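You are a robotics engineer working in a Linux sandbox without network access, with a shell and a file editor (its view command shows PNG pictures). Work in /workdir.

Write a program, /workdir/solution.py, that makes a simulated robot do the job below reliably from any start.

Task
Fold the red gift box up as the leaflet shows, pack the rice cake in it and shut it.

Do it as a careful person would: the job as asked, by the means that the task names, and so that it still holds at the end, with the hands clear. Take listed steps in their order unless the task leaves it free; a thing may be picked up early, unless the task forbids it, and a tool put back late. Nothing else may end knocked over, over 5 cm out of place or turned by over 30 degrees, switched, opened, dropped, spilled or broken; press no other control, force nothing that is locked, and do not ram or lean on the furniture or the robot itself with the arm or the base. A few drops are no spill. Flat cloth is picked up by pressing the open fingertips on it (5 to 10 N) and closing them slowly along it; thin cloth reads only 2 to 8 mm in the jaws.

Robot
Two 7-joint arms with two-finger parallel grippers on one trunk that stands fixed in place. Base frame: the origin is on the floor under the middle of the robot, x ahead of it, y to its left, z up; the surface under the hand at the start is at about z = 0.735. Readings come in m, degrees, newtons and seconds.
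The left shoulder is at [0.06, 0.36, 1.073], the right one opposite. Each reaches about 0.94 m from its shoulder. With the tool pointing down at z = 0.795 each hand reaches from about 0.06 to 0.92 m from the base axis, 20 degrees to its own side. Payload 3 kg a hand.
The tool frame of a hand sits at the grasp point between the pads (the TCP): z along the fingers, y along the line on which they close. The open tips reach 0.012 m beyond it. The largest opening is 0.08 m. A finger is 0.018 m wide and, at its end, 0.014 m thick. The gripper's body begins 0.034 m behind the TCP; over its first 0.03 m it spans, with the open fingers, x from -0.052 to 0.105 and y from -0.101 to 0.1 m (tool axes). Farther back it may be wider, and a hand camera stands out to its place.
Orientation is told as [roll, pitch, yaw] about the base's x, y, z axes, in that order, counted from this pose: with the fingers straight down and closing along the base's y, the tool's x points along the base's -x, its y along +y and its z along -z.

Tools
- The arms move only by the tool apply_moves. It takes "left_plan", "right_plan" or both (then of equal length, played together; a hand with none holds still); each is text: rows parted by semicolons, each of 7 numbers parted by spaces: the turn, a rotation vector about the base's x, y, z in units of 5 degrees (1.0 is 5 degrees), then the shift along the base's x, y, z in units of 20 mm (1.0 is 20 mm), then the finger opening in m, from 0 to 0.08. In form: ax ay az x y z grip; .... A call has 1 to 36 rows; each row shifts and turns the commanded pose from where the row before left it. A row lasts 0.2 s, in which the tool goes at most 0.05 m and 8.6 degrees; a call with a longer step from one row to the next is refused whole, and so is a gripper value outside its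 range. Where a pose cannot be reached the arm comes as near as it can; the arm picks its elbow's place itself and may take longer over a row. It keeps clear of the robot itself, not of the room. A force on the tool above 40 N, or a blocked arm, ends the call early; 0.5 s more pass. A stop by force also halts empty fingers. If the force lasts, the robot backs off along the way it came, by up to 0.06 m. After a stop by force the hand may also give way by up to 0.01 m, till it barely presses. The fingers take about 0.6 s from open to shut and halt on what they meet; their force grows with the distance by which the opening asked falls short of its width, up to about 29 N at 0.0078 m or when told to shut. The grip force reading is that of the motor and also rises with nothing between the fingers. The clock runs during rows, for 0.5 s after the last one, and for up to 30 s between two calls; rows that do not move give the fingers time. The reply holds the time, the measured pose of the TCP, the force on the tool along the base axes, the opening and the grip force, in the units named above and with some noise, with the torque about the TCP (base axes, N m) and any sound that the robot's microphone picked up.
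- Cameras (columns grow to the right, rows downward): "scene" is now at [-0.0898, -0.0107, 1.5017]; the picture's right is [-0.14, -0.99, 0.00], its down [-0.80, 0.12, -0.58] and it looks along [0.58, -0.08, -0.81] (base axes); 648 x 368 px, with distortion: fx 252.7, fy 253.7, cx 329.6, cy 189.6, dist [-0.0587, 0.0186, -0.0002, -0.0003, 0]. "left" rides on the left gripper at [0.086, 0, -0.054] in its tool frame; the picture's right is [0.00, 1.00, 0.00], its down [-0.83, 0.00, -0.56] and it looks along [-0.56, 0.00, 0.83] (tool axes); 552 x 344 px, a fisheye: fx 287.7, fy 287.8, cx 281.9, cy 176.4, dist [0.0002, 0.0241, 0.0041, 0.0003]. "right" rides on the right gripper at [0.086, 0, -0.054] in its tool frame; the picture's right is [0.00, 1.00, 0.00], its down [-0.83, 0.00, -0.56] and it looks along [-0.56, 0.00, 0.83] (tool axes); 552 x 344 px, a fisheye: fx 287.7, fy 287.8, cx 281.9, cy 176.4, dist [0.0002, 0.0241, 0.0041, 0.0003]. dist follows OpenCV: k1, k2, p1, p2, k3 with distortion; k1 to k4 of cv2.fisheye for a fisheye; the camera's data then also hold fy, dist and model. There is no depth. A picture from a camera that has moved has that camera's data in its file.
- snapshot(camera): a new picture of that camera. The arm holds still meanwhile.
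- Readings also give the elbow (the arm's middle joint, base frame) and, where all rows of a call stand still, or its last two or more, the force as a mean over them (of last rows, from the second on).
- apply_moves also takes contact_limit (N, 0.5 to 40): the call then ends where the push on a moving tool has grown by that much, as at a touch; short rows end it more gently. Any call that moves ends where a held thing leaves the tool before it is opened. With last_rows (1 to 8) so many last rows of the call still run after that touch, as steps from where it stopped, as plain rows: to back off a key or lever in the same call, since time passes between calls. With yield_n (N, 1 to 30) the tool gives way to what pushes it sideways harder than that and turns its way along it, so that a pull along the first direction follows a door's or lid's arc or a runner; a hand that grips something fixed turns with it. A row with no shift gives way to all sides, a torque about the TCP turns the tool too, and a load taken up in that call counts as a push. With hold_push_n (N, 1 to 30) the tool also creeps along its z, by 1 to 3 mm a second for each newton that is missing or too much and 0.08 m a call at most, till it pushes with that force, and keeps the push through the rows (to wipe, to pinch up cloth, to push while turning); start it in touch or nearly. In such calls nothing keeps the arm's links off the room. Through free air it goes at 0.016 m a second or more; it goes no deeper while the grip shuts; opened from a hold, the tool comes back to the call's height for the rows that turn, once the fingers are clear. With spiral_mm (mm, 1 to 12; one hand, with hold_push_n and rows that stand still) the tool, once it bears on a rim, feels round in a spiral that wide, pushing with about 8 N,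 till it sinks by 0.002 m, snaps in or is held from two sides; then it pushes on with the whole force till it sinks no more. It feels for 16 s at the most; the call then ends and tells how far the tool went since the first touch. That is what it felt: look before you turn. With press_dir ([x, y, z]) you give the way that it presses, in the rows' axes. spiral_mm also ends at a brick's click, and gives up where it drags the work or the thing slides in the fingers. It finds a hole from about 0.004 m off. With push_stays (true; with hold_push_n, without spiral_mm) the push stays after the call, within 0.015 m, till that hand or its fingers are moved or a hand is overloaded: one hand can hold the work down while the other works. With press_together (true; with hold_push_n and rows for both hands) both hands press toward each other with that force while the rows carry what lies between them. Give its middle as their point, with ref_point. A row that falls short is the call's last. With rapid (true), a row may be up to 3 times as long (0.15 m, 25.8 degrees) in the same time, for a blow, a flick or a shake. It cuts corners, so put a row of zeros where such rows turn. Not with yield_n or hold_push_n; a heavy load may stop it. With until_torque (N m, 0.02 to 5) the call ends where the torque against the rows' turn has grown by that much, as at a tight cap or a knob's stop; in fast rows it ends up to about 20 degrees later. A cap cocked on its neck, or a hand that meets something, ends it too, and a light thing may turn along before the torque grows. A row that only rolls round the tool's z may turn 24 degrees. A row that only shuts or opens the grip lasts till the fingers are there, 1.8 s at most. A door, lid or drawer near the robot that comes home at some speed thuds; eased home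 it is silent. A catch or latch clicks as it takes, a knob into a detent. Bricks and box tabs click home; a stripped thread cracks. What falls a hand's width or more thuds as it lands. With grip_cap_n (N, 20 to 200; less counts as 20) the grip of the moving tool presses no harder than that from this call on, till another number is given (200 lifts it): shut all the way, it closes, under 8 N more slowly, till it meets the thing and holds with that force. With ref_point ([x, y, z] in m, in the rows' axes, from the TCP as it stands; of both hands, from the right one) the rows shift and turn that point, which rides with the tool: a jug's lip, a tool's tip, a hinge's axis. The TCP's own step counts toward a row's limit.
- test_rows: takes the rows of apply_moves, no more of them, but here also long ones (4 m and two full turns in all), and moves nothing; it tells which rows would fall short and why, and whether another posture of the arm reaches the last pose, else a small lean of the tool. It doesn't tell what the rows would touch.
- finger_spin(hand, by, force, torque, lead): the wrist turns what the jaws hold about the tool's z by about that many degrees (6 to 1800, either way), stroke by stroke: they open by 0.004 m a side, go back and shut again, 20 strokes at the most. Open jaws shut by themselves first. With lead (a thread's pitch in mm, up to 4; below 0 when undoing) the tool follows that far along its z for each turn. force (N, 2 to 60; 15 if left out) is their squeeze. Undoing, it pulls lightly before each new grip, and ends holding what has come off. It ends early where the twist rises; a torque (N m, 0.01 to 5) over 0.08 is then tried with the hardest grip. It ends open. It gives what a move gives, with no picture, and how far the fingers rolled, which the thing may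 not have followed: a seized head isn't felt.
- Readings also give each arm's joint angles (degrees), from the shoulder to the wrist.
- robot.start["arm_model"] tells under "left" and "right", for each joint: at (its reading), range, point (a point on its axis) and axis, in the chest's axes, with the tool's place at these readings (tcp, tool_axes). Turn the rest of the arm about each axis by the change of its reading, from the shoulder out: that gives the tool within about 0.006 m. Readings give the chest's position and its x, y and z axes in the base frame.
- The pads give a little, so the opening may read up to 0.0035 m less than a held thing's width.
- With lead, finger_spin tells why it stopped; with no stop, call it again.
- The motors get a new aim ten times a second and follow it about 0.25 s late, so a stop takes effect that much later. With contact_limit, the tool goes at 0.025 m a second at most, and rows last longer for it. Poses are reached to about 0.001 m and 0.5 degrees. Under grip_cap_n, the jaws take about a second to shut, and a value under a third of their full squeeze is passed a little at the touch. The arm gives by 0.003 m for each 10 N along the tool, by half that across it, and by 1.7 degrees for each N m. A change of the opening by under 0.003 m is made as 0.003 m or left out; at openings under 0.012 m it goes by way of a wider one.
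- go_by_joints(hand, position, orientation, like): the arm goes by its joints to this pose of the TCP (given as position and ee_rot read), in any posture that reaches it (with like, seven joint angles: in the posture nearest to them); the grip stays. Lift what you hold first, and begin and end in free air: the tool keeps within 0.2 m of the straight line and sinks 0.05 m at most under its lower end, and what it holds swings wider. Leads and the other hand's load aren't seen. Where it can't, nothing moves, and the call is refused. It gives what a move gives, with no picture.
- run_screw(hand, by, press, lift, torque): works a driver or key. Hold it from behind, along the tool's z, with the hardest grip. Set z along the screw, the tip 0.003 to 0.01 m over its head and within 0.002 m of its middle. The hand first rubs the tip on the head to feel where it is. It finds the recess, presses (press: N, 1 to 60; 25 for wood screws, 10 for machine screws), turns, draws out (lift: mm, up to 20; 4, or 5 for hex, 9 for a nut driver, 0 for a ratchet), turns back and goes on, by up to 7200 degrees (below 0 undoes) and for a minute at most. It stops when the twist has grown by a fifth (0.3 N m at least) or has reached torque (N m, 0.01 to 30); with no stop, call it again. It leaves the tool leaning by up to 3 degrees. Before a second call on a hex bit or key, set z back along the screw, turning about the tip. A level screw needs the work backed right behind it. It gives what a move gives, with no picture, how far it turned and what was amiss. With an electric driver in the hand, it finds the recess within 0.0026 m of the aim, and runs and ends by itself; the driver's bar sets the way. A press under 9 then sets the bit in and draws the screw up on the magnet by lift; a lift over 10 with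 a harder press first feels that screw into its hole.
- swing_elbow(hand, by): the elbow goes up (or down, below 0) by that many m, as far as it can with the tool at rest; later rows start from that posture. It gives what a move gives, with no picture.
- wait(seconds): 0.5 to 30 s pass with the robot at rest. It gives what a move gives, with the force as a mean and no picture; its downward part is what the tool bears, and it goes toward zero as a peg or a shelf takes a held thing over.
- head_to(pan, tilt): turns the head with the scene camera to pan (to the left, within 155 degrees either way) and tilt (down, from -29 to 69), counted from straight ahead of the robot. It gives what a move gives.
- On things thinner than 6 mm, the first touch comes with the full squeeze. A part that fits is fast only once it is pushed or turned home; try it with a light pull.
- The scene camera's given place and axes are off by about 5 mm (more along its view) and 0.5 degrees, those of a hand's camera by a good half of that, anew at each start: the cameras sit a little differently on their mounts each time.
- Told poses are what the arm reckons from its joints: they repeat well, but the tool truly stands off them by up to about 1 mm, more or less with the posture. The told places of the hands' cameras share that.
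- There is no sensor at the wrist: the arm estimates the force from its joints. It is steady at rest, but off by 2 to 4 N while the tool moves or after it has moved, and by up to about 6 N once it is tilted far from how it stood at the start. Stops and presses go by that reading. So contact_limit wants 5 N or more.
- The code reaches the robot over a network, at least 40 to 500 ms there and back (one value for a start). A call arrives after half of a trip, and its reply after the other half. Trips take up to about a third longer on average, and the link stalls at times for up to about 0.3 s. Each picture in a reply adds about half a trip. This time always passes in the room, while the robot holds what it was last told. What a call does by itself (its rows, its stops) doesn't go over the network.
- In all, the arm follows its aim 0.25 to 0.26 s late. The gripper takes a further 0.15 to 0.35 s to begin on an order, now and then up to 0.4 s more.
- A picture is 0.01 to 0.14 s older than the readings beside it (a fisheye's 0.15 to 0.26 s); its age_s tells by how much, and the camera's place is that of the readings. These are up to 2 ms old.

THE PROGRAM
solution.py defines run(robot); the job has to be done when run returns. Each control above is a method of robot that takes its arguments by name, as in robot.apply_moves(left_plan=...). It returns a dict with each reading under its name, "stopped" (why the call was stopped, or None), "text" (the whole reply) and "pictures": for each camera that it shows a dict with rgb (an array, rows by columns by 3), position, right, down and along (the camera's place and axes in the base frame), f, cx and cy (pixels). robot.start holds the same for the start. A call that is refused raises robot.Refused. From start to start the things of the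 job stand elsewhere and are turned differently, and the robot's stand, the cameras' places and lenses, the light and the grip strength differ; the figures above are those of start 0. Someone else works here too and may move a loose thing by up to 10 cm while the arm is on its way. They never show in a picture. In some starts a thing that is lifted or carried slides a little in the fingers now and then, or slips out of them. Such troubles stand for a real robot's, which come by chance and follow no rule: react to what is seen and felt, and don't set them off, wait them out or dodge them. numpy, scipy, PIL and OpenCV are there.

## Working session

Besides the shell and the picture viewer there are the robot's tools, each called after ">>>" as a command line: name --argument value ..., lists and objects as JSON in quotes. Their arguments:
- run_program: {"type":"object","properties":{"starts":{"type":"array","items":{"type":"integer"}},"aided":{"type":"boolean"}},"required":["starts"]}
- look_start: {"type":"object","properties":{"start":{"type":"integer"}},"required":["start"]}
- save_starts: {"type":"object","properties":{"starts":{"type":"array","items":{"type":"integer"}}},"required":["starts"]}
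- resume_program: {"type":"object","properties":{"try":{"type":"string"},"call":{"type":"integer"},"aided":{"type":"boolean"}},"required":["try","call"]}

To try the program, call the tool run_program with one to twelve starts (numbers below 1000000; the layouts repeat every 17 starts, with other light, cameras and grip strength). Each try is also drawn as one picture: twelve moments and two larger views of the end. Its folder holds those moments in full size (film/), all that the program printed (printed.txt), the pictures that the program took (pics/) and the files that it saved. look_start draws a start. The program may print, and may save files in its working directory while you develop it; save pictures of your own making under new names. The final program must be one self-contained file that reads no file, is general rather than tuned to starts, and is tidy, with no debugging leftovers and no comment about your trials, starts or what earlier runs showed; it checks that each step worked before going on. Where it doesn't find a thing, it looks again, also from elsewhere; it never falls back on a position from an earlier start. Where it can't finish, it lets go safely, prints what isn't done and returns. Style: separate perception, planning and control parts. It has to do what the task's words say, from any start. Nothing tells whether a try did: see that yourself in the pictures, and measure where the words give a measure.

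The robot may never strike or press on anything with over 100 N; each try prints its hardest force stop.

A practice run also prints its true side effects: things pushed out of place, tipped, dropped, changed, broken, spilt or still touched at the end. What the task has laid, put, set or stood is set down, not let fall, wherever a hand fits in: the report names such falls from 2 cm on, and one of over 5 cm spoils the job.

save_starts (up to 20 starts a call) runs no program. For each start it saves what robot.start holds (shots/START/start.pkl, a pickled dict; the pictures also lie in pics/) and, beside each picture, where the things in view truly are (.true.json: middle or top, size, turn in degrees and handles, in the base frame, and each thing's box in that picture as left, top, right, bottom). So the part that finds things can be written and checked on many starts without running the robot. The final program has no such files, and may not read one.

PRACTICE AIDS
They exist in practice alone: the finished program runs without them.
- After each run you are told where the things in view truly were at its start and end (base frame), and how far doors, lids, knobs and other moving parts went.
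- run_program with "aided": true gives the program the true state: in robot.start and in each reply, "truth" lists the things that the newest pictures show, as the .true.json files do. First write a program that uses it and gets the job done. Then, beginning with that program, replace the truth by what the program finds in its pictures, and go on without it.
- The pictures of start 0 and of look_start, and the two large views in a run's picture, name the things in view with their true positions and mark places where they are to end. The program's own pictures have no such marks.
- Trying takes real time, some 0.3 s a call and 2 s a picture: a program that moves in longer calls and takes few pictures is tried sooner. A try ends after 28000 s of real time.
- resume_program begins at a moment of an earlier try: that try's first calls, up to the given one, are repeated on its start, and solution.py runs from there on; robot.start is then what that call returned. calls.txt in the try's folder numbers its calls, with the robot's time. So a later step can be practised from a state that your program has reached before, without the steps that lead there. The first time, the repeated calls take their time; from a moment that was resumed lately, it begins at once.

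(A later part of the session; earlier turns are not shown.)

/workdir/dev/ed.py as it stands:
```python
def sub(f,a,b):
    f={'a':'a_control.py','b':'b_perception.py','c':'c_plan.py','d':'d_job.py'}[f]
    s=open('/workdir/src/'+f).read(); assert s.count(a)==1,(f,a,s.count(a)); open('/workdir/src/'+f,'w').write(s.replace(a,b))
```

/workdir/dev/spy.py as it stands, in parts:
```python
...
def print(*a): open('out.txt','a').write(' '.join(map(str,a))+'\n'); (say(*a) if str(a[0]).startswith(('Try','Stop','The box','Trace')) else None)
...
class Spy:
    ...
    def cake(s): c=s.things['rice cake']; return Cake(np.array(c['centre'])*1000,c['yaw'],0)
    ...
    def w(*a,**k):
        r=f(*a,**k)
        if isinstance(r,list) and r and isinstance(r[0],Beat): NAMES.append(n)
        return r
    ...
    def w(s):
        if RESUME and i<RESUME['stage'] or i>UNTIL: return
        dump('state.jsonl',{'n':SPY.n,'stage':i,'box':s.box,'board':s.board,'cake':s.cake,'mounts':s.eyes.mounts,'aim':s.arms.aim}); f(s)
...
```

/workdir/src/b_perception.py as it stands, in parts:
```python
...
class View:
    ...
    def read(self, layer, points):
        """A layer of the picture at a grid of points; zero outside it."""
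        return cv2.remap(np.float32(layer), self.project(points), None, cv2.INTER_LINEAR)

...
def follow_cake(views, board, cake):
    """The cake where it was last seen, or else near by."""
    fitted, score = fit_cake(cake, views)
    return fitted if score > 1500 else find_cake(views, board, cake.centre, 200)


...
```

```bash
cd /workdir; export OMP_NUM_THREADS=1 OPENBLAS_NUM_THREADS=1; python3 - <<'E'
exec(open('/workdir/dev/ed.py').read())
sub('b','return fitted if score > 1500 else','return fitted if score > 3000 else')
E
cat > dev/x2.py <<'E'
import json,glob,sys,numpy as np
for run in sorted(sum([glob.glob('/workdir/runs/'+p) for p in sys.argv[1:]],[])):
    try: L=[json.loads(l) for l in open(run+'/log.jsonl')]
    except Exception: continue
    print(run.split('/')[-1]); prev=None; cake=None; show=0; R={}
    for r in L:
        for t in r.get('truth',[]):
            if t['name']=='rice cake': cake=t
        old=dict(R); R.update(r)
        a=r.get('args',{}); p=a.get('left_plan')
        if not p or not cake: continue
        rows=np.array([[float(x) for x in w.split()] for w in p.split(';')]); g=rows[:,6]*1000
        near=np.linalg.norm(np.array(R['left_position'])-cake['centre'])<0.04
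        if near and R['left_finger_gap']<0.046:
            seq=[]; 
            for x,m in zip(g,np.abs(rows[:,:6]).sum(1)>1e-3):
                k='%.1f%s'%(x,'m'*int(m))
                if seq and seq[-1][0]==k: seq[-1][1]+=1
                else: seq.append([k,1])
            print('  ',r['n'],'t%.1f-%.1f'%(old.get('time_s',0),R['time_s']),'from %.1f'%(old.get('left_finger_gap',0)*1000),' '.join('%sx%d'%tuple(s) for s in seq),'->%.1f/%.1f'%(R['left_finger_gap']*1000,R['left_grip_force']),'F',R['left_force'],'dz%.0f'%((R['left_position'][2]-cake['centre'][2])*1000),'cz%.0f t%d'%(cake['centre'][2]*1000,cake['tilt']),{k:v for k,v in a.items() if 'plan' not in k} or '',(R['stopped'] or '')[:60])
E
python3 dev/x2.py '03[6-9]_start14' '04[0-5]*' '046_start116' '046_start105' '046_start103'
```

```text
036_start14
   142 t275.7-278.4 from 72.0 34.2x4 34.2mx2 ->28.9/16.9 F [-2.2, 1.7, 0.1] dz5 cz765 t1  stopped in row 3 (left hand): the held thing left the tool; 
   143 t278.4-280.3 from 28.9 34.2mx3 34.2x1 34.2mx2 ->34.2/0.1 F [-0.5, -0.2, -0.9] dz25 cz765 t4  
   158 t293.1-295.6 from 71.6 34.2x4 34.2mx2 ->28.3/15.1 F [0.6, 0.7, 0.9] dz4 cz765 t0  stopped in row 2 (left hand): the held thing left the tool; 
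   159 t295.6-297.7 from 28.3 34.2mx3 34.2x2 34.2mx2 ->34.4/1.9 F [0.1, -0.3, -2.7] dz10 cz777 t13  
   174 t310.4-313.0 from 71.6 34.2x4 34.2mx2 ->33.8/1.6 F [-0.6, 0.8, 0.3] dz4 cz765 t0  stopped in row 3 (left hand): the held thing left the tool; 
   175 t313.0-314.9 from 33.8 34.2mx3 34.2x1 34.2mx2 ->33.8/1.4 F [-0.9, 0.8, -4.1] dz10 cz778 t13  
037_start14
   11 t21.6-22.9 from 71.6 34.2x1 ->31.9/5.1 F [-1.2, 0.0, 2.1] dz6 cz765 t1  stopped in row 1 (left hand): the held thing left the tool; 
   14 t25.8-27.4 from 30.8 34.2x1 ->34.8/2.7 F [0.0, -1.1, 0.9] dz6 cz765 t1  
   18 t30.9-32.2 from 47.7 34.2mx2 ->32.7/3.6 F [-1.7, -0.6, -0.9] dz7 cz765 t1  stopped in row 2 (left hand): the held thing left the tool; 
   20 t33.4-34.3 from 32.5 34.2x1 ->32.5/3.4 F [-1.9, 0.3, 0.5] dz7 cz765 t1  
   24 t37.8-39.5 from 47.5 44.5mx1 41.0mx1 37.6mx1 34.2mx1 ->32.5/4.3 F [-0.9, -1.5, -1.0] dz6 cz765 t1  stopped in row 4 (left hand): the held thing left the tool; 
   26 t40.6-41.5 from 32.5 34.2x1 ->32.5/3.8 F [-1.2, -1.4, -0.8] dz6 cz765 t1  
   30 t45.1-46.2 from 47.5 37.5x1 ->36.3/2.4 F [-1.9, -0.1, -0.3] dz6 cz765 t1  
   32 t47.5-48.8 from 35.9 34.2x1 ->33.6/2.6 F [-1.7, -0.3, -0.6] dz6 cz765 t1  stopped in row 1 (left hand): the held thing left the tool; 
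038_start14
   6 t14.8-16.4 from 72.0 34.2x1 ->33.6/9.8 F [-0.6, -0.2, 0.6] dz6 cz765 t0  stopped in row 1 (left hand): the held thing left the tool; 
   10 t20.6-22.2 from 71.6 34.2x1 ->28.9/16.9 F [-0.2, -0.6, 0.6] dz6 cz765 t0  stopped in row 1 (left hand): the held thing left the tool; 
   14 t26.2-27.8 from 72.2 34.2x1 ->33.4/2.1 F [-0.2, -1.0, 0.4] dz6 cz765 t0  stopped in row 1 (left hand): the held thing left the tool; 
   18 t31.7-33.4 from 71.4 34.2x1 ->34.4/0.0 F [-0.4, -1.4, 0.0] dz6 cz765 t0  stopped in row 1 (left hand): the held thing left the tool; 
   22 t37.4-38.8 from 72.2 34.2x1 ->33.1/2.7 F [-0.1, -1.6, 0.1] dz6 cz765 t0  stopped in row 1 (left hand): the held thing left the tool; 
   26 t43.0-44.3 from 72.0 34.2x1 ->33.4/2.4 F [-0.3, -1.4, 0.2] dz6 cz765 t0  stopped in row 1 (left hand): the held thing left the tool; 
041_start10
   5 t11.1-12.9 from 72.0 38.4x3 ->39.4/2.6 F [0.4, -0.2, 1.5] dz5 cz765 t0  
   6 t12.9-14.4 from 39.4 38.4mx2 ->39.4/3.1 F [0.8, -0.6, -2.2] dz10 cz780 t16  
   7 t14.4-19.2 from 39.4 38.4mx10 38.4x10 ->39.3/2.5 F [1.3, -0.5, -2.5] dz12 cz779 t14  
   11 t24.0-26.0 from 72.4 37.0x3 ->33.5/12.4 F [-0.1, -0.6, -0.5] dz5 cz765 t0  stopped in row 3 (left hand): the held thing left the tool; 
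   12 t26.0-27.4 from 33.5 37.0mx3 ->38.1/1.9 F [2.2, -0.7, 0.1] dz5 cz765 t0  
   13 t27.4-28.7 from 38.1 37.0mx2 ->38.1/1.6 F [1.3, 0.9, -1.2] dz11 cz779 t15  
   14 t28.7-33.6 from 38.1 37.0mx10 37.0x10 ->37.1/0.6 F [0.7, -1.1, 0.1] dz25 cz765 t0  
   15 t33.6-34.9 from 37.1 37.0mx2 72.0x1 ->38.0/1.8 F [0.2, -1.9, 2.8] dz23 cz764 t0  stopped in row 3 (left hand): the force on the tool passed i
   19 t40.0-42.5 from 71.9 34.2x3 ->35.6/4.4 F [-0.3, 1.1, 1.0] dz5 cz765 t0  
   20 t42.5-43.8 from 35.6 34.2mx2 ->35.6/4.1 F [0.3, -0.4, -3.1] dz6 cz784 t0  
041_start14
   5 t13.8-15.7 from 72.0 38.4x3 ->38.8/3.0 F [-0.8, -0.4, -0.2] dz5 cz765 t0  
   6 t15.7-16.9 from 38.8 38.4mx2 ->39.0/3.2 F [-0.5, -0.7, -3.4] dz9 cz780 t15  
   7 t16.9-21.6 from 39.0 38.4mx10 38.4x10 ->38.8/3.2 F [0.3, -1.0, -1.9] dz11 cz778 t14  
   11 t25.8-27.2 from 71.8 37.0x3 ->35.9/7.8 F [-1.1, -0.2, 1.2] dz5 cz765 t1  stopped in row 2 (left hand): the held thing left the tool; 
   12 t27.2-28.8 from 35.9 37.0mx3 37.0x1 ->35.9/7.9 F [-0.7, -0.1, 0.8] dz5 cz765 t1  
   13 t28.8-29.9 from 35.9 37.0mx2 ->35.9/8.0 F [-0.2, -0.1, -3.3] dz5 cz784 t1  
   14 t29.9-34.7 from 35.9 37.0mx10 37.0x10 ->35.9/7.8 F [-0.6, -0.3, -3.2] dz5 cz784 t1  
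   18 t38.8-40.5 from 72.0 34.2x3 ->29.3/17.0 F [-1.2, -0.7, 1.1] dz5 cz765 t1  stopped in row 3 (left hand): the held thing left the tool; 
   19 t40.5-42.4 from 29.3 34.2mx3 ->34.4/2.0 F [-1.1, 0.0, -0.5] dz5 cz765 t1  
   20 t42.4-43.5 from 34.4 34.2mx2 ->34.4/2.2 F [0.9, -0.2, -2.4] dz13 cz777 t12  
041_start31
   5 t12.6-14.5 from 72.0 38.4x3 ->39.1/5.1 F [1.7, 1.1, 0.6] dz4 cz765 t0  
   6 t14.5-15.7 from 39.1 38.4mx2 ->39.1/4.2 F [0.7, 0.9, -2.2] dz8 cz781 t16  
   12 t26.7-28.5 from 72.2 37.0x3 ->38.3/5.0 F [1.4, 1.1, -0.9] dz1 cz760 t1  
   13 t28.5-29.8 from 38.3 37.0mx2 ->38.3/5.2 F [0.9, 1.0, -2.2] dz3 cz778 t10  
   14 t29.8-34.7 from 38.3 37.0mx10 37.0x10 ->38.3/4.9 F [1.0, 1.4, -2.3] dz3 cz778 t10  
   18 t39.4-41.2 from 72.5 34.2x3 ->36.5/9.0 F [1.1, 1.0, 0.8] dz5 cz760 t1  
   19 t41.2-42.5 from 36.5 34.2mx2 ->36.5/9.1 F [1.5, 1.2, -2.5] dz5 cz780 t1  
041_start4
   5 t10.3-12.1 from 72.1 38.4x3 ->38.9/3.7 F [2.6, 2.0, -0.8] dz5 cz765 t0  
   6 t12.1-13.3 from 38.9 38.4mx2 ->38.9/3.3 F [2.7, 0.7, -2.8] dz10 cz780 t16  
   12 t27.4-29.2 from 72.1 37.0x3 ->38.1/4.3 F [1.9, 1.6, -1.3] dz5 cz756 t0  
   13 t29.2-30.3 from 38.1 37.0mx2 ->38.1/4.1 F [2.5, -0.9, -3.9] dz7 cz774 t9  
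   14 t30.3-35.2 from 38.1 37.0mx10 37.0x10 ->38.1/4.0 F [3.2, -0.7, -2.0] dz7 cz774 t9  
   18 t39.4-41.4 from 72.1 34.2x3 ->35.9/7.9 F [0.0, 0.0, 0.2] dz5 cz756 t0  
   19 t41.4-42.5 from 35.9 34.2mx2 ->35.9/8.0 F [2.3, 1.8, -3.9] dz5 cz775 t0  
041_start48
   5 t13.0-14.6 from 72.0 38.4x3 ->38.9/3.5 F [-0.3, 1.1, 0.3] dz4 cz765 t0  
   6 t14.6-15.7 from 38.9 38.4mx2 ->38.9/3.3 F [-0.3, 0.4, -3.4] dz9 cz781 t16  
   7 t15.7-20.3 from 38.9 38.4mx10 38.4x10 ->38.9/4.1 F [-0.7, 1.3, -2.2] dz9 cz780 t16  
   11 t24.2-25.8 from 72.0 37.0x3 ->38.1/4.4 F [0.7, 0.1, -0.1] dz5 cz765 t0  
   12 t25.8-26.9 from 38.1 37.0mx2 ->38.1/4.7 F [-0.2, 0.2, -2.9] dz9 cz781 t14  
   13 t26.9-31.5 from 38.1 37.0mx10 37.0x10 ->38.1/3.7 F [-1.1, -0.1, -2.1] dz10 cz780 t16  
   17 t35.4-37.1 from 72.0 34.2x3 ->36.1/7.8 F [-0.7, 0.7, -0.8] dz5 cz765 t0  
   18 t37.1-38.1 from 36.1 34.2mx2 ->36.1/8.2 F [0.6, -0.4, -3.4] dz6 cz785 t0  
046_start103
   147 t254.8-257.6 from 72.0 34.2x4 34.2mx2 ->36.1/7.8 F [0.9, 1.4, -3.0] dz7 cz780 t6  
   148 t257.6-262.8 from 36.1 34.2mx19 ->36.1/7.6 F [0.2, -1.5, -2.4] dz6 cz868 t18  
046_start105
   155 t348.0-352.6 from 72.0 34.2x4 34.2mx2 ->35.8/8.0 F [2.6, -0.4, -3.6] dz5 cz784 t1  
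   177 t375.6-380.2 from 72.0 34.2x4 34.2mx2 ->35.8/7.8 F [-0.7, 0.6, -3.9] dz5 cz784 t0  
   178 t380.2-384.9 from 35.8 34.2mx19 ->36.0/8.1 F [-0.1, 1.3, -1.9] dz5 cz868 t14  
046_start116
   150 t326.2-330.3 from 72.0 34.2x4 34.2mx2 ->29.8/15.5 F [-0.3, 0.3, 0.8] dz5 cz765 t1  stopped in row 4 (left hand): the held thing left the tool; 
   151 t330.3-332.8 from 29.8 34.2mx5 ->33.2/0.7 F [-0.3, 1.3, 0.6] dz26 cz765 t0  
   166 t348.5-353.4 from 71.8 34.2x4 34.2mx2 ->34.6/2.0 F [0.3, -0.2, -2.3] dz9 cz779 t15  
   167 t353.4-355.5 from 34.6 34.2mx9 60.0x1 60.0mx5 ->33.8/0.0 F [-1.0, 1.0, -0.8] dz31 cz765 t0  stopped in row 7 (left hand): the held thing left the tool; 
   182 t370.7-374.4 from 71.8 34.2x4 34.2mx2 ->29.3/13.8 F [0.1, -0.1, 0.6] dz3 cz765 t0  stopped in row 3 (left hand): the held thing left the tool; 
   183 t374.4-376.5 from 29.3 34.2mx3 34.2x1 34.2mx2 ->34.1/2.6 F [0.7, 0.4, -2.4] dz6 cz781 t8  
   204 t400.3-404.0 from 72.4 34.2x4 34.2mx2 ->32.9/4.0 F [-0.4, 0.7, -0.3] dz6 cz765 t1  stopped in row 2 (left hand): the held thing left the tool; 
   205 t404.0-406.4 from 32.9 34.2mx3 34.2x2 34.2mx2 ->32.8/3.6 F [0.8, 0.5, -3.0] dz6 cz784 t1  
   206 t406.4-411.6 from 32.8 34.2mx21 ->32.9/3.8 F [1.7, 0.3, -0.8] dz6 cz867 t14  
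```

```bash
cd /workdir; for r in 037_start0 037_start4 039_start14 040_start14 042_start14 043_start14 044_start14 045_start14; do echo "== $r"; ls runs/$r | tr '\n' ' '; echo; cat runs/$r/printed.txt | cut -c1-200 | head -40; done; sed -n 1,40p runs/044_start14/calls.txt | cut -c1-220; ls -t dev | head -40 | tr '\n' ' '
```

```text
== 037_start0
calls.txt film film.png log.jsonl out.txt pics printed.txt solution.py 
== 037_start4
calls.txt film film.png log.jsonl out.txt pics printed.txt solution.py 
== 039_start14
calls.txt film film.png printed.txt solution.py 
X 31.4/33.2 32.3/9.8 32.1/1.5 (72, 32, 200)| 31.2/2.9! 31.2/3.1 31.2/3.1 (72, 32, 200)| 26.8/18.0! 32.3/2.7 32.3/2.2 (72, 32, 200)| 32.5/2.2! 32.5/1.4 32.5/1.8 (72, 33, 200)| 26.8/14.1! 33.1/1.6 33.1/
== 040_start14
calls.txt film film.png printed.txt solution.py 
X 34.8/9.8 35.0/2.4 34.8/1.9 (60, 34.5, 20)| 28.7/15.0! 33.8/0.9 34.4/1.2 (60, 34.5, 20)|
== 042_start14
calls.txt film film.png printed.txt solution.py 
X 30.6/14.4! 36.9/2.1 36.9/1.4 (72, 36.7, 200)| 35.7/2.1! 35.7/2.2 35.7/2.2 (72, 36.7, 200)| 35.2/2.6! 35.0/3.0 35.0/2.2 (66, 36.7, 200)| 35.3/2.7! 35.3/2.4 35.3/2.5 (60, 36.7, 200)| 36.7/1.6! 36.7/1.
== 043_start14
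calls.txt film film.png printed.txt solution.py 
X 35.9/7.9 35.3/8.7 35.3/9.1 | 33.8/9.9! 33.8/9.3 33.8/9.7 | 35.3/5.5 35.2/6.0 35.2/5.4 |
== 044_start14
calls.txt film film.png printed.txt solution.py 
X 80.0/0.1@16.8 34.4/8.3!@18.9 34.4/8.1@20.2 | 80.0/0.1@23.2 35.0/6.0@24.9 35.0/6.6@26.2 | 79.6/0.0@29.3 35.2/2.1!@31.6 35.3/11.4@32.9 | 80.0/0.1@36.1 33.4/3.2@37.6 33.3/2.9@38.9 | 80.0/0.1@41.9 34.0/
== 045_start14
calls.txt film film.png printed.txt solution.py 
X 45.2/0.0@21.5 z0.7718 yaw-131 ['fingers rolled: -30.0', 'strokes: 1'] 45.2/0.1@22.8 z0.7718 yaw-131 45.2/0.2@24.9 z0.7718 yaw-131 | 39.0/0.0@36.1 z0.7734 yaw-31 ['fingers rolled: -100.0', 'strokes: 
1 4.1 s go_by_joints
2 7.8 s go_by_joints
3 12.5 s apply_moves
4 13.8 s apply_moves
5 15.2 s apply_moves
6 16.8 s apply_moves
7 18.9 s apply_moves
8 20.2 s wait
9 21.7 s apply_moves
10 23.2 s apply_moves
11 24.9 s apply_moves
12 26.2 s wait
13 27.7 s apply_moves
14 29.3 s apply_moves
15 31.6 s apply_moves
16 32.9 s wait
17 34.6 s apply_moves
18 36.1 s apply_moves
19 37.6 s apply_moves
20 38.9 s wait
21 40.4 s apply_moves
22 41.9 s apply_moves
23 43.5 s apply_moves
24 44.9 s wait
25 46.5 s apply_moves
26 48.1 s apply_moves
27 49.6 s apply_moves
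28 50.9 s wait
29 52.4 s apply_moves
30 53.9 s apply_moves
31 56.2 s apply_moves
32 57.5 s wait
33 58.8 s apply_moves
x2.py x1.py a.png o1.txt o2.txt job.py spy.py w6.py w5.py w4.py v7.py v8.py w2.py b.png w3.py src_bak2 w1.py v9.py ed.py t4.py model.py t3.py t2.py t1.py st.py lg3.py x4.py x3.py pic.py lt.py lg2.py sw1.py build.py v6.py src_bak1 a_control_old4.py c_plan_old5.py v5.py v4.py v3.py 
```

```bash
cd /workdir; for r in 039_start14 042_start14 044_start14 045_start14; do cat runs/$r/printed.txt; done; for r in 043 044; do tail -32 runs/${r}_start14/solution.py | cut -c1-220; done; grep -h -o "the held thing left the tool[^\"]*" runs/046_start116/log.jsonl | sort | uniq -c | head
```

```text
X 31.4/33.2 32.3/9.8 32.1/1.5 (72, 32, 200)| 31.2/2.9! 31.2/3.1 31.2/3.1 (72, 32, 200)| 26.8/18.0! 32.3/2.7 32.3/2.2 (72, 32, 200)| 32.5/2.2! 32.5/1.4 32.5/1.8 (72, 33, 200)| 26.8/14.1! 33.1/1.6 33.1/1.0 (72, 33, 200)|
X 30.6/14.4! 36.9/2.1 36.9/1.4 (72, 36.7, 200)| 35.7/2.1! 35.7/2.2 35.7/2.2 (72, 36.7, 200)| 35.2/2.6! 35.0/3.0 35.0/2.2 (66, 36.7, 200)| 35.3/2.7! 35.3/2.4 35.3/2.5 (60, 36.7, 200)| 36.7/1.6! 36.7/1.3 36.7/1.7 (72, 36.7, 200)| 36.1/1.8 36.1/1.8 36.1/2.0 (66, 36, 200)| 30.2/14.9! 36.1/0.8 36.1/1.6 (72, 36, 200)|
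X 80.0/0.1@16.8 34.4/8.3!@18.9 34.4/8.1@20.2 | 80.0/0.1@23.2 35.0/6.0@24.9 35.0/6.6@26.2 | 79.6/0.0@29.3 35.2/2.1!@31.6 35.3/11.4@32.9 | 80.0/0.1@36.1 33.4/3.2@37.6 33.3/2.9@38.9 | 80.0/0.1@41.9 34.0/3.6!@43.5 33.8/2.2@44.9 | 80.0/0.1@48.1 33.4/2.9!@49.6 33.3/2.2@50.9 | 80.0/0.1@53.9 34.6/2.2!@56.2 34.6/1.6@57.5 |
X 45.2/0.0@21.5 z0.7718 yaw-131 ['fingers rolled: -30.0', 'strokes: 1'] 45.2/0.1@22.8 z0.7718 yaw-131 45.2/0.2@24.9 z0.7718 yaw-131 | 39.0/0.0@36.1 z0.7734 yaw-31 ['fingers rolled: -100.0', 'strokes: 2'] 39.0/0.1@37.4 z0.7733 yaw-31 39.0/0.0@39.6 z0.7733 yaw-31 |
def run(robot):
    out=[]
    def rd(r): out.append('%.1f/%.1f%s'%(r['left_finger_gap']*1000,r['left_grip_force'],'!' if r['stopped'] else ''))
    def go(g,t=0,**k): return robot.apply_moves(left_plan=';'.join(['0 0 %g 0 0 0 %g'%(t/15,g/1000)]*(3 if t else 1)),**k)
    for i in range(3):
        go(72); go(72,22*(-1)**i); rd(go(34.2)); rd(robot.wait(seconds=0.5)); rd(robot.wait(seconds=0.8)); out.append('|')
    go(72); print('X',' '.join(out))
def run(robot):
    out=[]
    def rd(r): out.append('%.1f/%.1f%s@%.1f'%(r['left_finger_gap']*1000,r['left_grip_force'],'!' if r['stopped'] else '',r['time_s']))
    def go(g,t=0,**k): return robot.apply_moves(left_plan=';'.join(['0 0 %g 0 0 0 %g'%(t/20,g/1000)]*(4 if t else 1)),**k)
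    for i in range(7):
        go(80); rd(go(80,31*(-1)**i)); rd(go(34.2)); rd(robot.wait(seconds=0.6)); out.append('|')
    go(72); print('X',' '.join(out))
     21 the held thing left the tool; the commanded pose is now the measured one
```

```bash
cd /workdir; cat > dev/x3.py <<'E'
import json,glob,sys,numpy as np
for run in sorted(sum([glob.glob('/workdir/runs/'+p) for p in sys.argv[1:]],[])):
    try: L=[json.loads(l) for l in open(run+'/log.jsonl')]
    except Exception: continue
    snap=[b['time_s']-a['time_s'] for a,b in zip(L,L[1:]) if a['call']==b['call']=='snapshot' and b['args']['camera']!='scene' and 'time_s' in a and 'time_s' in b]
    ex=[];base=[];R={}
    for a,b in zip(L,L[1:]):
        R.update(a)
        if b['call']!='apply_moves' or a['call']=='snapshot' or b['stopped'] or 'time_s' not in a: continue
        P={h:np.array([[float(x) for x in w.split()] for w in b['args'][h+'_plan'].split(';')]) for h in('left','right') if h+'_plan' in b['args']}
        n=len(list(P.values())[0]); only=0
        for h,p in P.items():
            g=np.r_[R[h+'_finger_gap'],p[:,6]]; only+=((np.abs(np.diff(g))>0.0032)&(np.abs(p[:,:6]).sum(1)<1e-3)).sum()
        (ex if only else base).append((b['time_s']-a['time_s']-0.2*n,n,only))
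    gm=max(r.get('left_grip_force',0) for r in L)
    print(run.split('/')[-1],'snap %.2f'%np.median(snap or [0]),'gmax',gm,'base %.2f'%np.percentile([x[0] for x in base],10),'grip rows',' '.join('%.1f(%d)'%x[:2] for x in ex[:12]))
E
python3 dev/x3.py '036*' '046*'
```

```text
036_start0 snap 0.00 gmax 7.1 base 0.70 grip rows 1.2(19)
036_start10 snap 0.00 gmax 20.8 base 0.80 grip rows 1.2(35) 1.5(9) 2.5(3) 1.5(4) 1.4(6) 1.5(15) 1.2(1) 0.8(4) 1.6(6) 1.9(3) 1.4(15) 1.9(29)
036_start11 snap 0.00 gmax 35.5 base 0.90 grip rows 2.1(21) 1.3(9) 2.3(3) 1.7(4) 1.6(6) 2.0(15) 1.3(1) 1.6(4) 1.2(6) 1.7(3) 1.6(15) 1.7(28)
036_start12 snap 0.00 gmax 40.3 base 0.60 grip rows 1.0(9) 1.9(3) 0.6(4) 1.0(15) 1.1(4) 1.3(6) 1.1(15) 1.0(1) 0.8(4) 1.3(6) 1.1(3) 1.2(15)
036_start13 snap 0.00 gmax 39.3 base 0.60 grip rows 1.2(9) 2.7(3) 0.8(4) 1.3(6) 1.2(15) 1.1(1) 1.1(4) 1.4(5) 1.0(3) 0.9(15) 1.5(28) 1.4(29)
036_start14 snap 0.00 gmax 38.5 base 0.70 grip rows 1.2(9) 2.0(3) 1.5(4) 1.3(6) 1.1(15) 1.1(1) 0.9(4) 1.3(6) 1.1(3) 1.0(15) 1.2(15) 1.2(15)
036_start15 snap 0.00 gmax 0.1 base 0.60 grip rows 
036_start2 snap 0.00 gmax 41.7 base 0.80 grip rows 1.4(4) 1.2(9) 2.1(3) 1.2(4) 1.4(6) 1.3(15) 1.3(1) 1.4(4) 1.0(6) 1.3(3) 1.3(15) 1.7(27)
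036_start4 snap 0.00 gmax 43.7 base 0.70 grip rows 1.5(11) 1.7(22) 1.3(9) 2.0(3) 1.4(4) 1.6(6) 1.2(15) 1.1(1) 1.2(4) 1.3(6) 1.1(3) 1.4(15)
036_start6 snap 0.00 gmax 31.3 base 0.60 grip rows 1.2(9) 2.1(3) 0.8(4) 1.3(6) 1.4(15) 1.0(1) 0.9(4) 1.2(6) 1.0(3) 1.1(15) 1.4(28) 1.9(29)
036_start7 snap 0.00 gmax 9.4 base -1.86 grip rows 1.0(23)
036_start9 snap 0.00 gmax 29.9 base 0.70 grip rows 1.1(9) 2.1(3) 1.0(4) 1.5(6) 1.2(15) 1.1(1) 1.2(4) 1.0(6) 1.1(3) 1.1(15) 1.5(28) 1.7(29)
046_start102 snap 0.00 gmax 44.7 base 0.80 grip rows 1.3(18) 1.3(9) 2.0(3) 1.1(4) 1.4(15) 1.3(4) 1.9(6) 1.4(15) 1.2(1) 1.2(4) 1.3(6) 1.1(3)
046_start103 snap 0.00 gmax 42.7 base 0.50 grip rows 1.0(9) 1.8(3) 1.1(4) 1.3(6) 1.0(15) 1.0(1) 1.1(4) 1.3(6) 1.1(3) 1.2(15) 1.4(28) 1.6(29)
046_start105 snap 0.00 gmax 40.7 base 0.90 grip rows 1.4(9) 2.6(3) 1.1(4) 1.4(15) 1.3(4) 1.3(6) 1.4(15) 1.3(1) 1.5(4) 1.3(6) 1.5(3) 1.2(15)
046_start106 snap 0.00 gmax 21.4 base 0.50 grip rows 1.0(9) 2.1(3) 0.7(4) 1.2(5) 0.5(4) 0.8(15) 1.0(1) 1.5(4) 0.9(6) 1.0(3) 1.0(15) 1.6(29)
046_start107 snap 0.00 gmax 34.8 base 0.60 grip rows 1.1(9) 2.9(3) 0.8(4) 1.1(15) 0.9(4) 1.5(6) 1.4(15) 1.0(1) 1.2(4) 0.6(6) 1.3(3) 1.2(15)
046_start109 snap 0.00 gmax 29.4 base 0.60 grip rows 0.9(23) 2.2(11) 2.2(21) 0.9(9) 1.9(3) 1.5(4) 1.4(6) 1.2(15) 1.0(1) 1.7(4) 1.4(6) 1.2(3)
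046_start110 snap 0.00 gmax 26.4 base 0.83 grip rows 1.9(21) 1.5(9) 2.1(3) 1.0(4) 1.6(6) 1.4(15) 1.2(1) 1.0(4) 1.7(6) 2.0(3) 1.3(15) 2.2(29)
046_start112 snap 0.00 gmax 22.5 base 0.60 grip rows 0.9(35) 1.6(21) 1.1(9) 1.9(3) 1.5(4) 1.0(6) 0.9(15) 1.1(1) 1.6(4) 1.2(6) 1.0(3) 1.1(15)
046_start114 snap 0.00 gmax 26.5 base 0.62 grip rows 1.7(21) 1.3(9) 1.4(3) 1.4(4) 1.4(6) 0.9(1) 0.8(4) 1.4(6) 1.1(3) 1.1(15) 1.5(29) 1.5(20)
046_start116 snap 0.00 gmax 30.5 base 0.90 grip rows 1.2(9) 2.3(3) 1.9(4) 1.8(6) 1.4(15) 1.2(1) 1.3(4) 1.4(6) 1.3(3) 1.4(15) 2.1(28) 1.3(15)
046_start117 snap 0.00 gmax 27.5 base 0.80 grip rows 1.7(21) 1.3(9) 2.1(3) 1.1(4) 1.2(6) 1.6(15) 1.3(1) 0.8(4) 1.1(6) 1.4(3) 1.3(15) 2.2(29)
046_start118 snap 0.00 gmax 35.2 base 0.70 grip rows 1.9(9) 1.9(3) 1.6(4) 1.4(6) 1.2(15) 0.9(1) 0.9(4) 1.1(6) 1.1(3) 1.6(15) 2.0(29) 1.5(20)
```

```bash
cd /workdir; cat > dev/x4.py <<'E'
import json,glob,sys,numpy as np
for run in sorted(sum([glob.glob('/workdir/runs/'+p) for p in sys.argv[1:]],[])):
    try: L=[json.loads(l) for l in open(run+'/log.jsonl')]
    except Exception: continue
    R={}; out=[]; fl=[]
    for b in L:
        old=dict(R); R.update(b)
        if b['call']!='apply_moves': continue
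        for h in('left','right'):
            if h+'_plan' not in b['args']: continue
            g=np.array([float(w.split()[6]) for w in b['args'][h+'_plan'].split(';')])*1000; G=R[h+'_finger_gap']*1000; F=R[h+'_grip_force']
            if not b['stopped'] and G<g[-1]-1: out.append('%d%s %.0f>%.1f:%.1f/%.0f'%(b['n'],h[0],old.get(h+'_finger_gap',0)*1000,g[-1],G,F))
            if g[-1]>0 and G>g[-1]+0.7 and G<20: fl.append('%.1f:%.1f/%.0f%s'%(g[-1],G,F,'!'*bool(b['stopped'])))
    print(run.split('/')[-1],out,'|',' '.join(fl))
E
python3 dev/x4.py '036*' '046*'
```

```text
036_start0 [] | 
036_start10 [] | 7.0:9.4/11 7.0:9.5/12 7.0:9.4/7 7.0:9.5/7
036_start11 [] | 7.0:9.2/11 7.0:9.6/11 7.0:9.2/10 7.0:9.6/11
036_start12 [] | 7.0:9.1/11 7.0:9.5/11 7.0:9.1/13 7.0:9.5/13
036_start13 [] | 7.0:9.3/9 7.0:9.5/10 7.0:9.3/25 7.0:9.3/25 7.0:9.5/11! 7.0:9.5/11
036_start14 ['90r 48>24.0:22.2/3', '106l 48>24.0:22.6/7'] | 7.0:9.3/18 7.0:9.5/19 7.0:12.7/12 7.0:9.5/16
036_start15 [] | 
036_start2 [] | 7.0:9.1/27 7.0:9.6/17 7.0:9.4/15 7.0:9.6/15
036_start4 ['96r 48>24.0:22.4/3'] | 7.0:9.2/28 7.0:9.5/13 7.0:9.2/19 7.0:9.5/21
036_start6 [] | 7.0:9.6/8 7.0:9.6/9 7.0:9.4/14 7.0:9.6/14
036_start7 [] | 
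036_start9 [] | 7.0:9.2/14 7.0:9.5/14 7.0:9.2/18 7.0:9.5/11
046_start102 ['130r 48>24.0:22.4/4'] | 7.0:9.2/19 7.0:9.6/20 7.0:9.2/9 7.0:9.6/13
046_start103 [] | 7.0:9.2/18 7.0:9.5/18 7.0:9.2/13 7.0:9.5/14
046_start105 [] | 7.0:9.2/12 7.0:9.4/16 7.0:9.2/21 7.0:9.4/22
046_start106 [] | 7.0:14.6/15 7.0:13.8/14 7.0:9.2/12! 7.0:9.5/8 0.2:9.5/21 7.0:9.5/11 7.0:9.5/11
046_start107 ['117l 48>24.0:22.9/5'] | 7.0:9.3/22 7.0:9.6/13 7.0:9.3/22 7.0:9.6/14
046_start109 ['136l 48>24.0:22.7/2'] | 7.0:9.3/11 7.0:9.6/12 7.0:9.3/20 7.0:9.6/12
046_start110 [] | 7.0:9.4/7 7.0:9.4/8 7.0:9.4/12 7.0:9.4/12
046_start112 [] | 7.0:9.3/10 7.0:9.6/11 7.0:9.3/9 7.0:9.6/11
046_start114 [] | 7.0:9.5/10 7.0:9.6/10 7.0:9.3/15 7.0:9.5/15
046_start116 ['205l 33>34.2:32.8/4', '206l 33>34.2:32.9/4'] | 7.0:9.4/13 7.0:9.5/13 7.0:9.4/16 7.0:9.5/17
046_start117 ['102r 48>24.0:22.4/1'] | 7.0:9.3/11 7.0:9.5/11 7.0:9.3/16 7.0:9.5/17
046_start118 [] | 7.0:9.4/11 7.0:9.5/11 7.0:9.4/23 7.0:9.5/11
```

```bash
cd /workdir; ls runs | head -60 | tr '\n' ' '; for r in runs/030* runs/031*; do echo $r; ls $r | tr '\n' ' '; grep -i -n "cake\|grip" $r/printed.txt $r/out.txt 2>/dev/null | cut -c1-200 | head -40; done; python3 - <<'E'
import json
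L=[json.loads(l) for l in open('/workdir/runs/046_start116/log.jsonl')]
for r in L[146:152]: print({k:(v if k not in('truth','args') else '..') for k,v in r.items() if not k.startswith('right')})
E
```

```text
002_start1 003_start1 004_start1 005_start2 006_start2 007_start2 008_start2 009_start1 010_start1 011_start1 012_start1 013_start1 014_start16 015_start16 016_start16 017_start16 018_start1 019_start1 020_start1 021_start1 022_start1 023_start1 024_start1 025_start1 026_start1 027_start0 027_start2 027_start7 028_start1 028_start16 028_start2 028_start6 029_start16 030_start0 030_start1 030_start16 030_start2 030_start6 031_start0 032_start12 032_start16 032_start5 032_start8 033_start16 034_start12 034_start16 034_start5 034_start8 035_start1 035_start10 035_start16 035_start3 035_start5 035_start8 036_start0 036_start10 036_start11 036_start12 036_start13 036_start14 runs/030_start0
calls.txt film film.png log.jsonl out.txt pics printed.txt solution.py state.jsonl runs/030_start0/out.txt:1:{'name': 'rice cake', 'centre': [0.488, 0.082, 0.765], 'size': [0.142, 0.046, 0.041], 'yaw': -3.0, 'tilt': 0, 'foot_top_z': [0.744, 0.785]}
runs/030_start0/out.txt:5:   gap 55.10 grip 0.10 [-0.3, -0.3, 1.2] {'name': 'rice cake', 'centre': [0.488, 0.082, 0.765], 'size': [0.142, 0.046, 0.041], 'yaw': -3.0, 'tilt': 0, 'foot_top_z': [0.744, 0
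runs/030_start0/out.txt:7:   gap 48.90 grip 0.00 [-0.3, -0.6, 1.0] {'name': 'rice cake', 'centre': [0.488, 0.082, 0.765], 'size': [0.142, 0.046, 0.041], 'yaw': -3.0, 'tilt': 0, 'foot_top_z': [0.744, 0
runs/030_start0/out.txt:9:   gap 46.00 grip 0.70 [-0.2, 0.5, 1.3] {'name': 'rice cake', 'centre': [0.488, 0.082, 0.765], 'size': [0.142, 0.046, 0.041], 'yaw': -3.0, 'tilt': 0, 'foot_top_z': [0.744, 0.
runs/030_start0/out.txt:11:   gap 40.60 grip 3.10 [-0.5, 0.3, 1.6] {'name': 'rice cake', 'centre': [0.488, 0.082, 0.765], 'size': [0.142, 0.046, 0.041], 'yaw': -3.0, 'tilt': 0, 'foot_top_z': [0.744, 0
runs/030_start0/out.txt:13:   gap 34.30 grip 11.60 [-0.5, 0.7, 3.0] {'name': 'rice cake', 'centre': [0.489, 0.082, 0.765], 'size': [0.142, 0.046, 0.041], 'yaw': -3.0, 'tilt': 3, 'foot_top_z': [0.743, 
runs/030_start0/out.txt:15:   gap 40.00 grip 1.80 [-0.3, -0.8, -0.8] {'name': 'rice cake', 'centre': [0.488, 0.082, 0.769], 'size': [0.142, 0.046, 0.041], 'yaw': -3.0, 'tilt': 7, 'foot_top_z': [0.742,
runs/030_start0/out.txt:17:   gap 39.30 grip 0.00 [-0.2, 0.3, 1.5] {'name': 'rice cake', 'centre': [0.488, 0.081, 0.765], 'size': [0.142, 0.046, 0.041], 'yaw': -3.0, 'tilt': 0, 'foot_top_z': [0.744, 0
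runs/030_start0/out.txt:19:   gap 70.50 grip 0.00 [-1.2, 0.2, 1.2] {'name': 'rice cake', 'centre': [0.488, 0.081, 0.765], 'size': [0.142, 0.046, 0.041], 'yaw': -3.0, 'tilt': 0, 'foot_top_z': [0.744, 0
runs/030_start1
calls.txt film film.png log.jsonl out.txt pics printed.txt solution.py state.jsonl runs/030_start16
calls.txt film film.png log.jsonl out.txt pics printed.txt solution.py state.jsonl runs/030_start2
calls.txt film film.png log.jsonl out.txt pics printed.txt solution.py state.jsonl runs/030_start6
calls.txt film film.png log.jsonl out.txt pics printed.txt solution.py state.jsonl runs/031_start0
calls.txt film film.png log.jsonl out.txt pics printed.txt solution.py state.jsonl runs/031_start0/out.txt:3:   gap 60.10 grip 0.00 [0.1, -1.2, 1.9] [0.488, 0.082, 0.765] 0 [0.142, 0.046, 0.041]
runs/031_start0/out.txt:5:   gap 39.30 grip 3.40 [-0.8, -0.8, 2.4] [0.488, 0.082, 0.765] 0 [0.142, 0.046, 0.041]
runs/031_start0/out.txt:7:   gap 39.30 grip 3.50 [-1.1, -0.8, 2.3] [0.488, 0.082, 0.765] 0 [0.142, 0.046, 0.041]
runs/031_start0/out.txt:9:   gap 39.00 grip 3.00 [-0.1, -0.3, -0.8] [0.486, 0.082, 0.799] 36 [0.142, 0.046, 0.041]
runs/031_start0/out.txt:11:   gap 38.00 grip 0.00 [-1.4, -0.9, -0.1] [0.473, 0.138, 0.758] 143 [0.142, 0.046, 0.041]
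runs/031_start0/out.txt:13:   gap 60.10 grip 0.00 [-0.2, -1.3, 1.0] [0.474, 0.154, 0.755] 175 [0.142, 0.046, 0.041]
runs/031_start0/out.txt:15:   gap 22.10 grip 0.10 [-0.2, -1.3, 1.1] [0.474, 0.153, 0.755] 178 [0.142, 0.046, 0.041]
runs/031_start0/out.txt:17:   gap 70.20 grip 0.00 [-1.3, 0.3, 0.9] [0.474, 0.154, 0.755] 178 [0.142, 0.046, 0.041]
{'n': 147, 'call': 'snapshot', 'args': '..', 'stopped': None, 'text': 'taken', 'taken': '', 'truth': '..'}
{'n': 148, 'call': 'snapshot', 'args': '..', 'stopped': None, 'text': 'taken', 'taken': '', 'truth': '..'}
{'n': 149, 'call': 'snapshot', 'args': '..', 'stopped': None, 'text': 'taken', 'taken': '', 'truth': '..'}
{'n': 150, 'call': 'apply_moves', 'args': '..', 'stopped': 'stopped in row 4 (left hand): the held thing left the tool; the commanded pose is now the measured one', 'text': "time_s: 330.3\nleft_position: [0.5479, 0.1797, 0.7701]\nleft_ee_rot: [-0.1, 0.1, -161.3]\nleft_force: [-0.3, 0.3, 0.8]\nleft_ft_torque: [0.1, -0.08, 0.11]\nleft_finger_gap: 0.0298\nleft_grip_force: 15.5\nleft_joint angles: [-49.1, 66.3, 66.5, 124.5, -81.7, 58.2, -93.2]\nleft_elbow: [0.3149, 0.5391, 1.17]\nright_position: [0.4118, -0.389, 0.9317]\nright_ee_rot: [8.8, -23.4, 62.3]\nright_force: [-1.1, 0.4, -1.4]\nright_ft_torque: [0.31, -0.17, -0.12]\nright_finger_gap: 0.0406\nright_grip_force: 0.1\nright_joint angles: [-123.2, 70.3, 96.0, 158.0, -54.9, 59.1, -39.0]\nright_elbow: [-0.0329, -0.6508, 1.1879]\nleft joints allow a turn about the tool's z of: [110.0, -300.0]\nchest position: [-0.0001, 0.0001, 1.0729]\nchest axes: [[1.0, 0.0, 0.0], [0.0, 1.0, 0.0], [0.0, 0.0, 1.0]]\nhead pan, tilt: [-5.0, 54.4]\nstopped in row 4 (left hand): the held thing left the tool; the commanded pose is now the measured one", 'time_s': 330.3, 'left_position': [0.5479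, 0.1797, 0.7701], 'left_ee_rot': [-0.1, 0.1, -161.3], 'left_force': [-0.3, 0.3, 0.8], 'left_ft_torque': [0.1, -0.08, 0.11], 'left_finger_gap': 0.0298, 'left_grip_force': 15.5, 'left_joint angles': [-49.1, 66.3, 66.5, 124.5, -81.7, 58.2, -93.2], 'left_elbow': [0.3149, 0.5391, 1.17], "left joints allow a turn about the tool's z of": [110.0, -300.0], 'chest position': [-0.0001, 0.0001, 1.0729], 'chest axes': [[1.0, 0.0, 0.0], [0.0, 1.0, 0.0], [0.0, 0.0, 1.0]], 'head pan, tilt': [-5.0, 54.4], 'stopped in row 4 (left hand)': 'the held thing left the tool; the commanded pose is now the measured one', 'truth': '..'}
{'n': 151, 'call': 'apply_moves', 'args': '..', 'stopped': None, 'text': "time_s: 332.8\nleft_position: [0.5477, 0.1795, 0.7907]\nleft_ee_rot: [0.0, 0.1, -161.4]\nleft_force: [-0.3, 1.3, 0.6]\nleft_ft_torque: [0.04, -0.01, -0.23]\nleft_finger_gap: 0.0332\nleft_grip_force: 0.7\nleft_joint angles: [-50.4, 64.5, 68.9, 125.6, -79.4, 59.0, -93.9]\nleft_elbow: [0.309, 0.541, 1.182]\nright_position: [0.4127, -0.3901, 0.9316]\nright_ee_rot: [8.8, -23.4, 62.3]\nright_force: [-0.5, 0.4, -1.2]\nright_ft_torque: [0.18, 0.0, -0.11]\nright_finger_gap: 0.0406\nright_grip_force: 0.2\nright_joint angles: [-123.1, 70.3, 96.0, 157.8, -54.9, 59.2, -39.1]\nright_elbow: [-0.032, -0.652, 1.1879]\nleft joints allow a turn about the tool's z of: [110.0, -300.0]\nright joints allow a turn about the tool's z of: [210.0, -180.0]\nchest position: [-0.0001, 0.0001, 1.0729]\nchest axes: [[1.0, 0.0, 0.0], [0.0, 1.0, 0.0], [0.0, 0.0, 1.0]]\nhead pan, tilt: [-5.0, 54.4]", 'time_s': 332.8, 'left_position': [0.5477, 0.1795, 0.7907], 'left_ee_rot': [0.0, 0.1, -161.4], 'left_force': [-0.3, 1.3, 0.6], 'left_ft_torque': [0.04, -0.01, -0.23], 'left_finger_gap': 0.0332, 'left_grip_force': 0.7, 'left_joint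 angles': [-50.4, 64.5, 68.9, 125.6, -79.4, 59.0, -93.9], 'left_elbow': [0.309, 0.541, 1.182], "left joints allow a turn about the tool's z of": [110.0, -300.0], 'chest position': [-0.0001, 0.0001, 1.0729], 'chest axes': [[1.0, 0.0, 0.0], [0.0, 1.0, 0.0], [0.0, 0.0, 1.0]], 'head pan, tilt': [-5.0, 54.4], 'truth': '..'}
{'n': 152, 'call': 'apply_moves', 'args': '..', 'stopped': None, 'text': "time_s: 337.1\nleft_position: [0.5461, 0.1801, 0.8745]\nleft_ee_rot: [0.0, -0.1, -158.4]\nleft_force: [0.1, 0.6, -0.3]\nleft_ft_torque: [0.21, 0.05, -0.05]\nleft_finger_gap: 0.0598\nleft_grip_force: 0.0\nleft_joint angles: [-56.6, 59.6, 80.1, 128.0, -70.0, 64.6, -94.3]\nleft_elbow: [0.2819, 0.5492, 1.221]\nright_position: [0.4127, -0.3902, 0.9315]\nright_ee_rot: [8.8, -23.4, 62.3]\nright_force: [-0.5, -0.1, -0.9]\nright_ft_torque: [-0.03, -0.01, -0.06]\nright_finger_gap: 0.0406\nright_grip_force: 0.1\nright_joint angles: [-123.1, 70.3, 96.0, 157.8, -54.9, 59.2, -39.1]\nright_elbow: [-0.032, -0.652, 1.1879]\nleft joints allow a turn about the tool's z of: [110.0, -240.0]\nchest position: [0.0, 0.0001, 1.0729]\nchest axes: [[1.0, 0.0, -0.0001], [0.0, 1.0, 0.0], [0.0001, 0.0, 1.0]]\nhead pan, tilt: [-5.0, 54.4]", 'time_s': 337.1, 'left_position': [0.5461, 0.1801, 0.8745], 'left_ee_rot': [0.0, -0.1, -158.4], 'left_force': [0.1, 0.6, -0.3], 'left_ft_torque': [0.21, 0.05, -0.05], 'left_finger_gap': 0.0598, 'left_grip_force': 0.0, 'left_joint angles': [-56.6, 59.6, 80.1, 128.0, -70.0, 64.6, -94.3], 'left_elbow': [0.2819, 0.5492, 1.221], "left joints allow a turn about the tool's z of": [110.0, -240.0], 'chest position': [0.0, 0.0001, 1.0729], 'chest axes': [[1.0, 0.0, -0.0001], [0.0, 1.0, 0.0], [0.0001, 0.0, 1.0]], 'head pan, tilt': [-5.0, 54.4], 'truth': '..'}
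```

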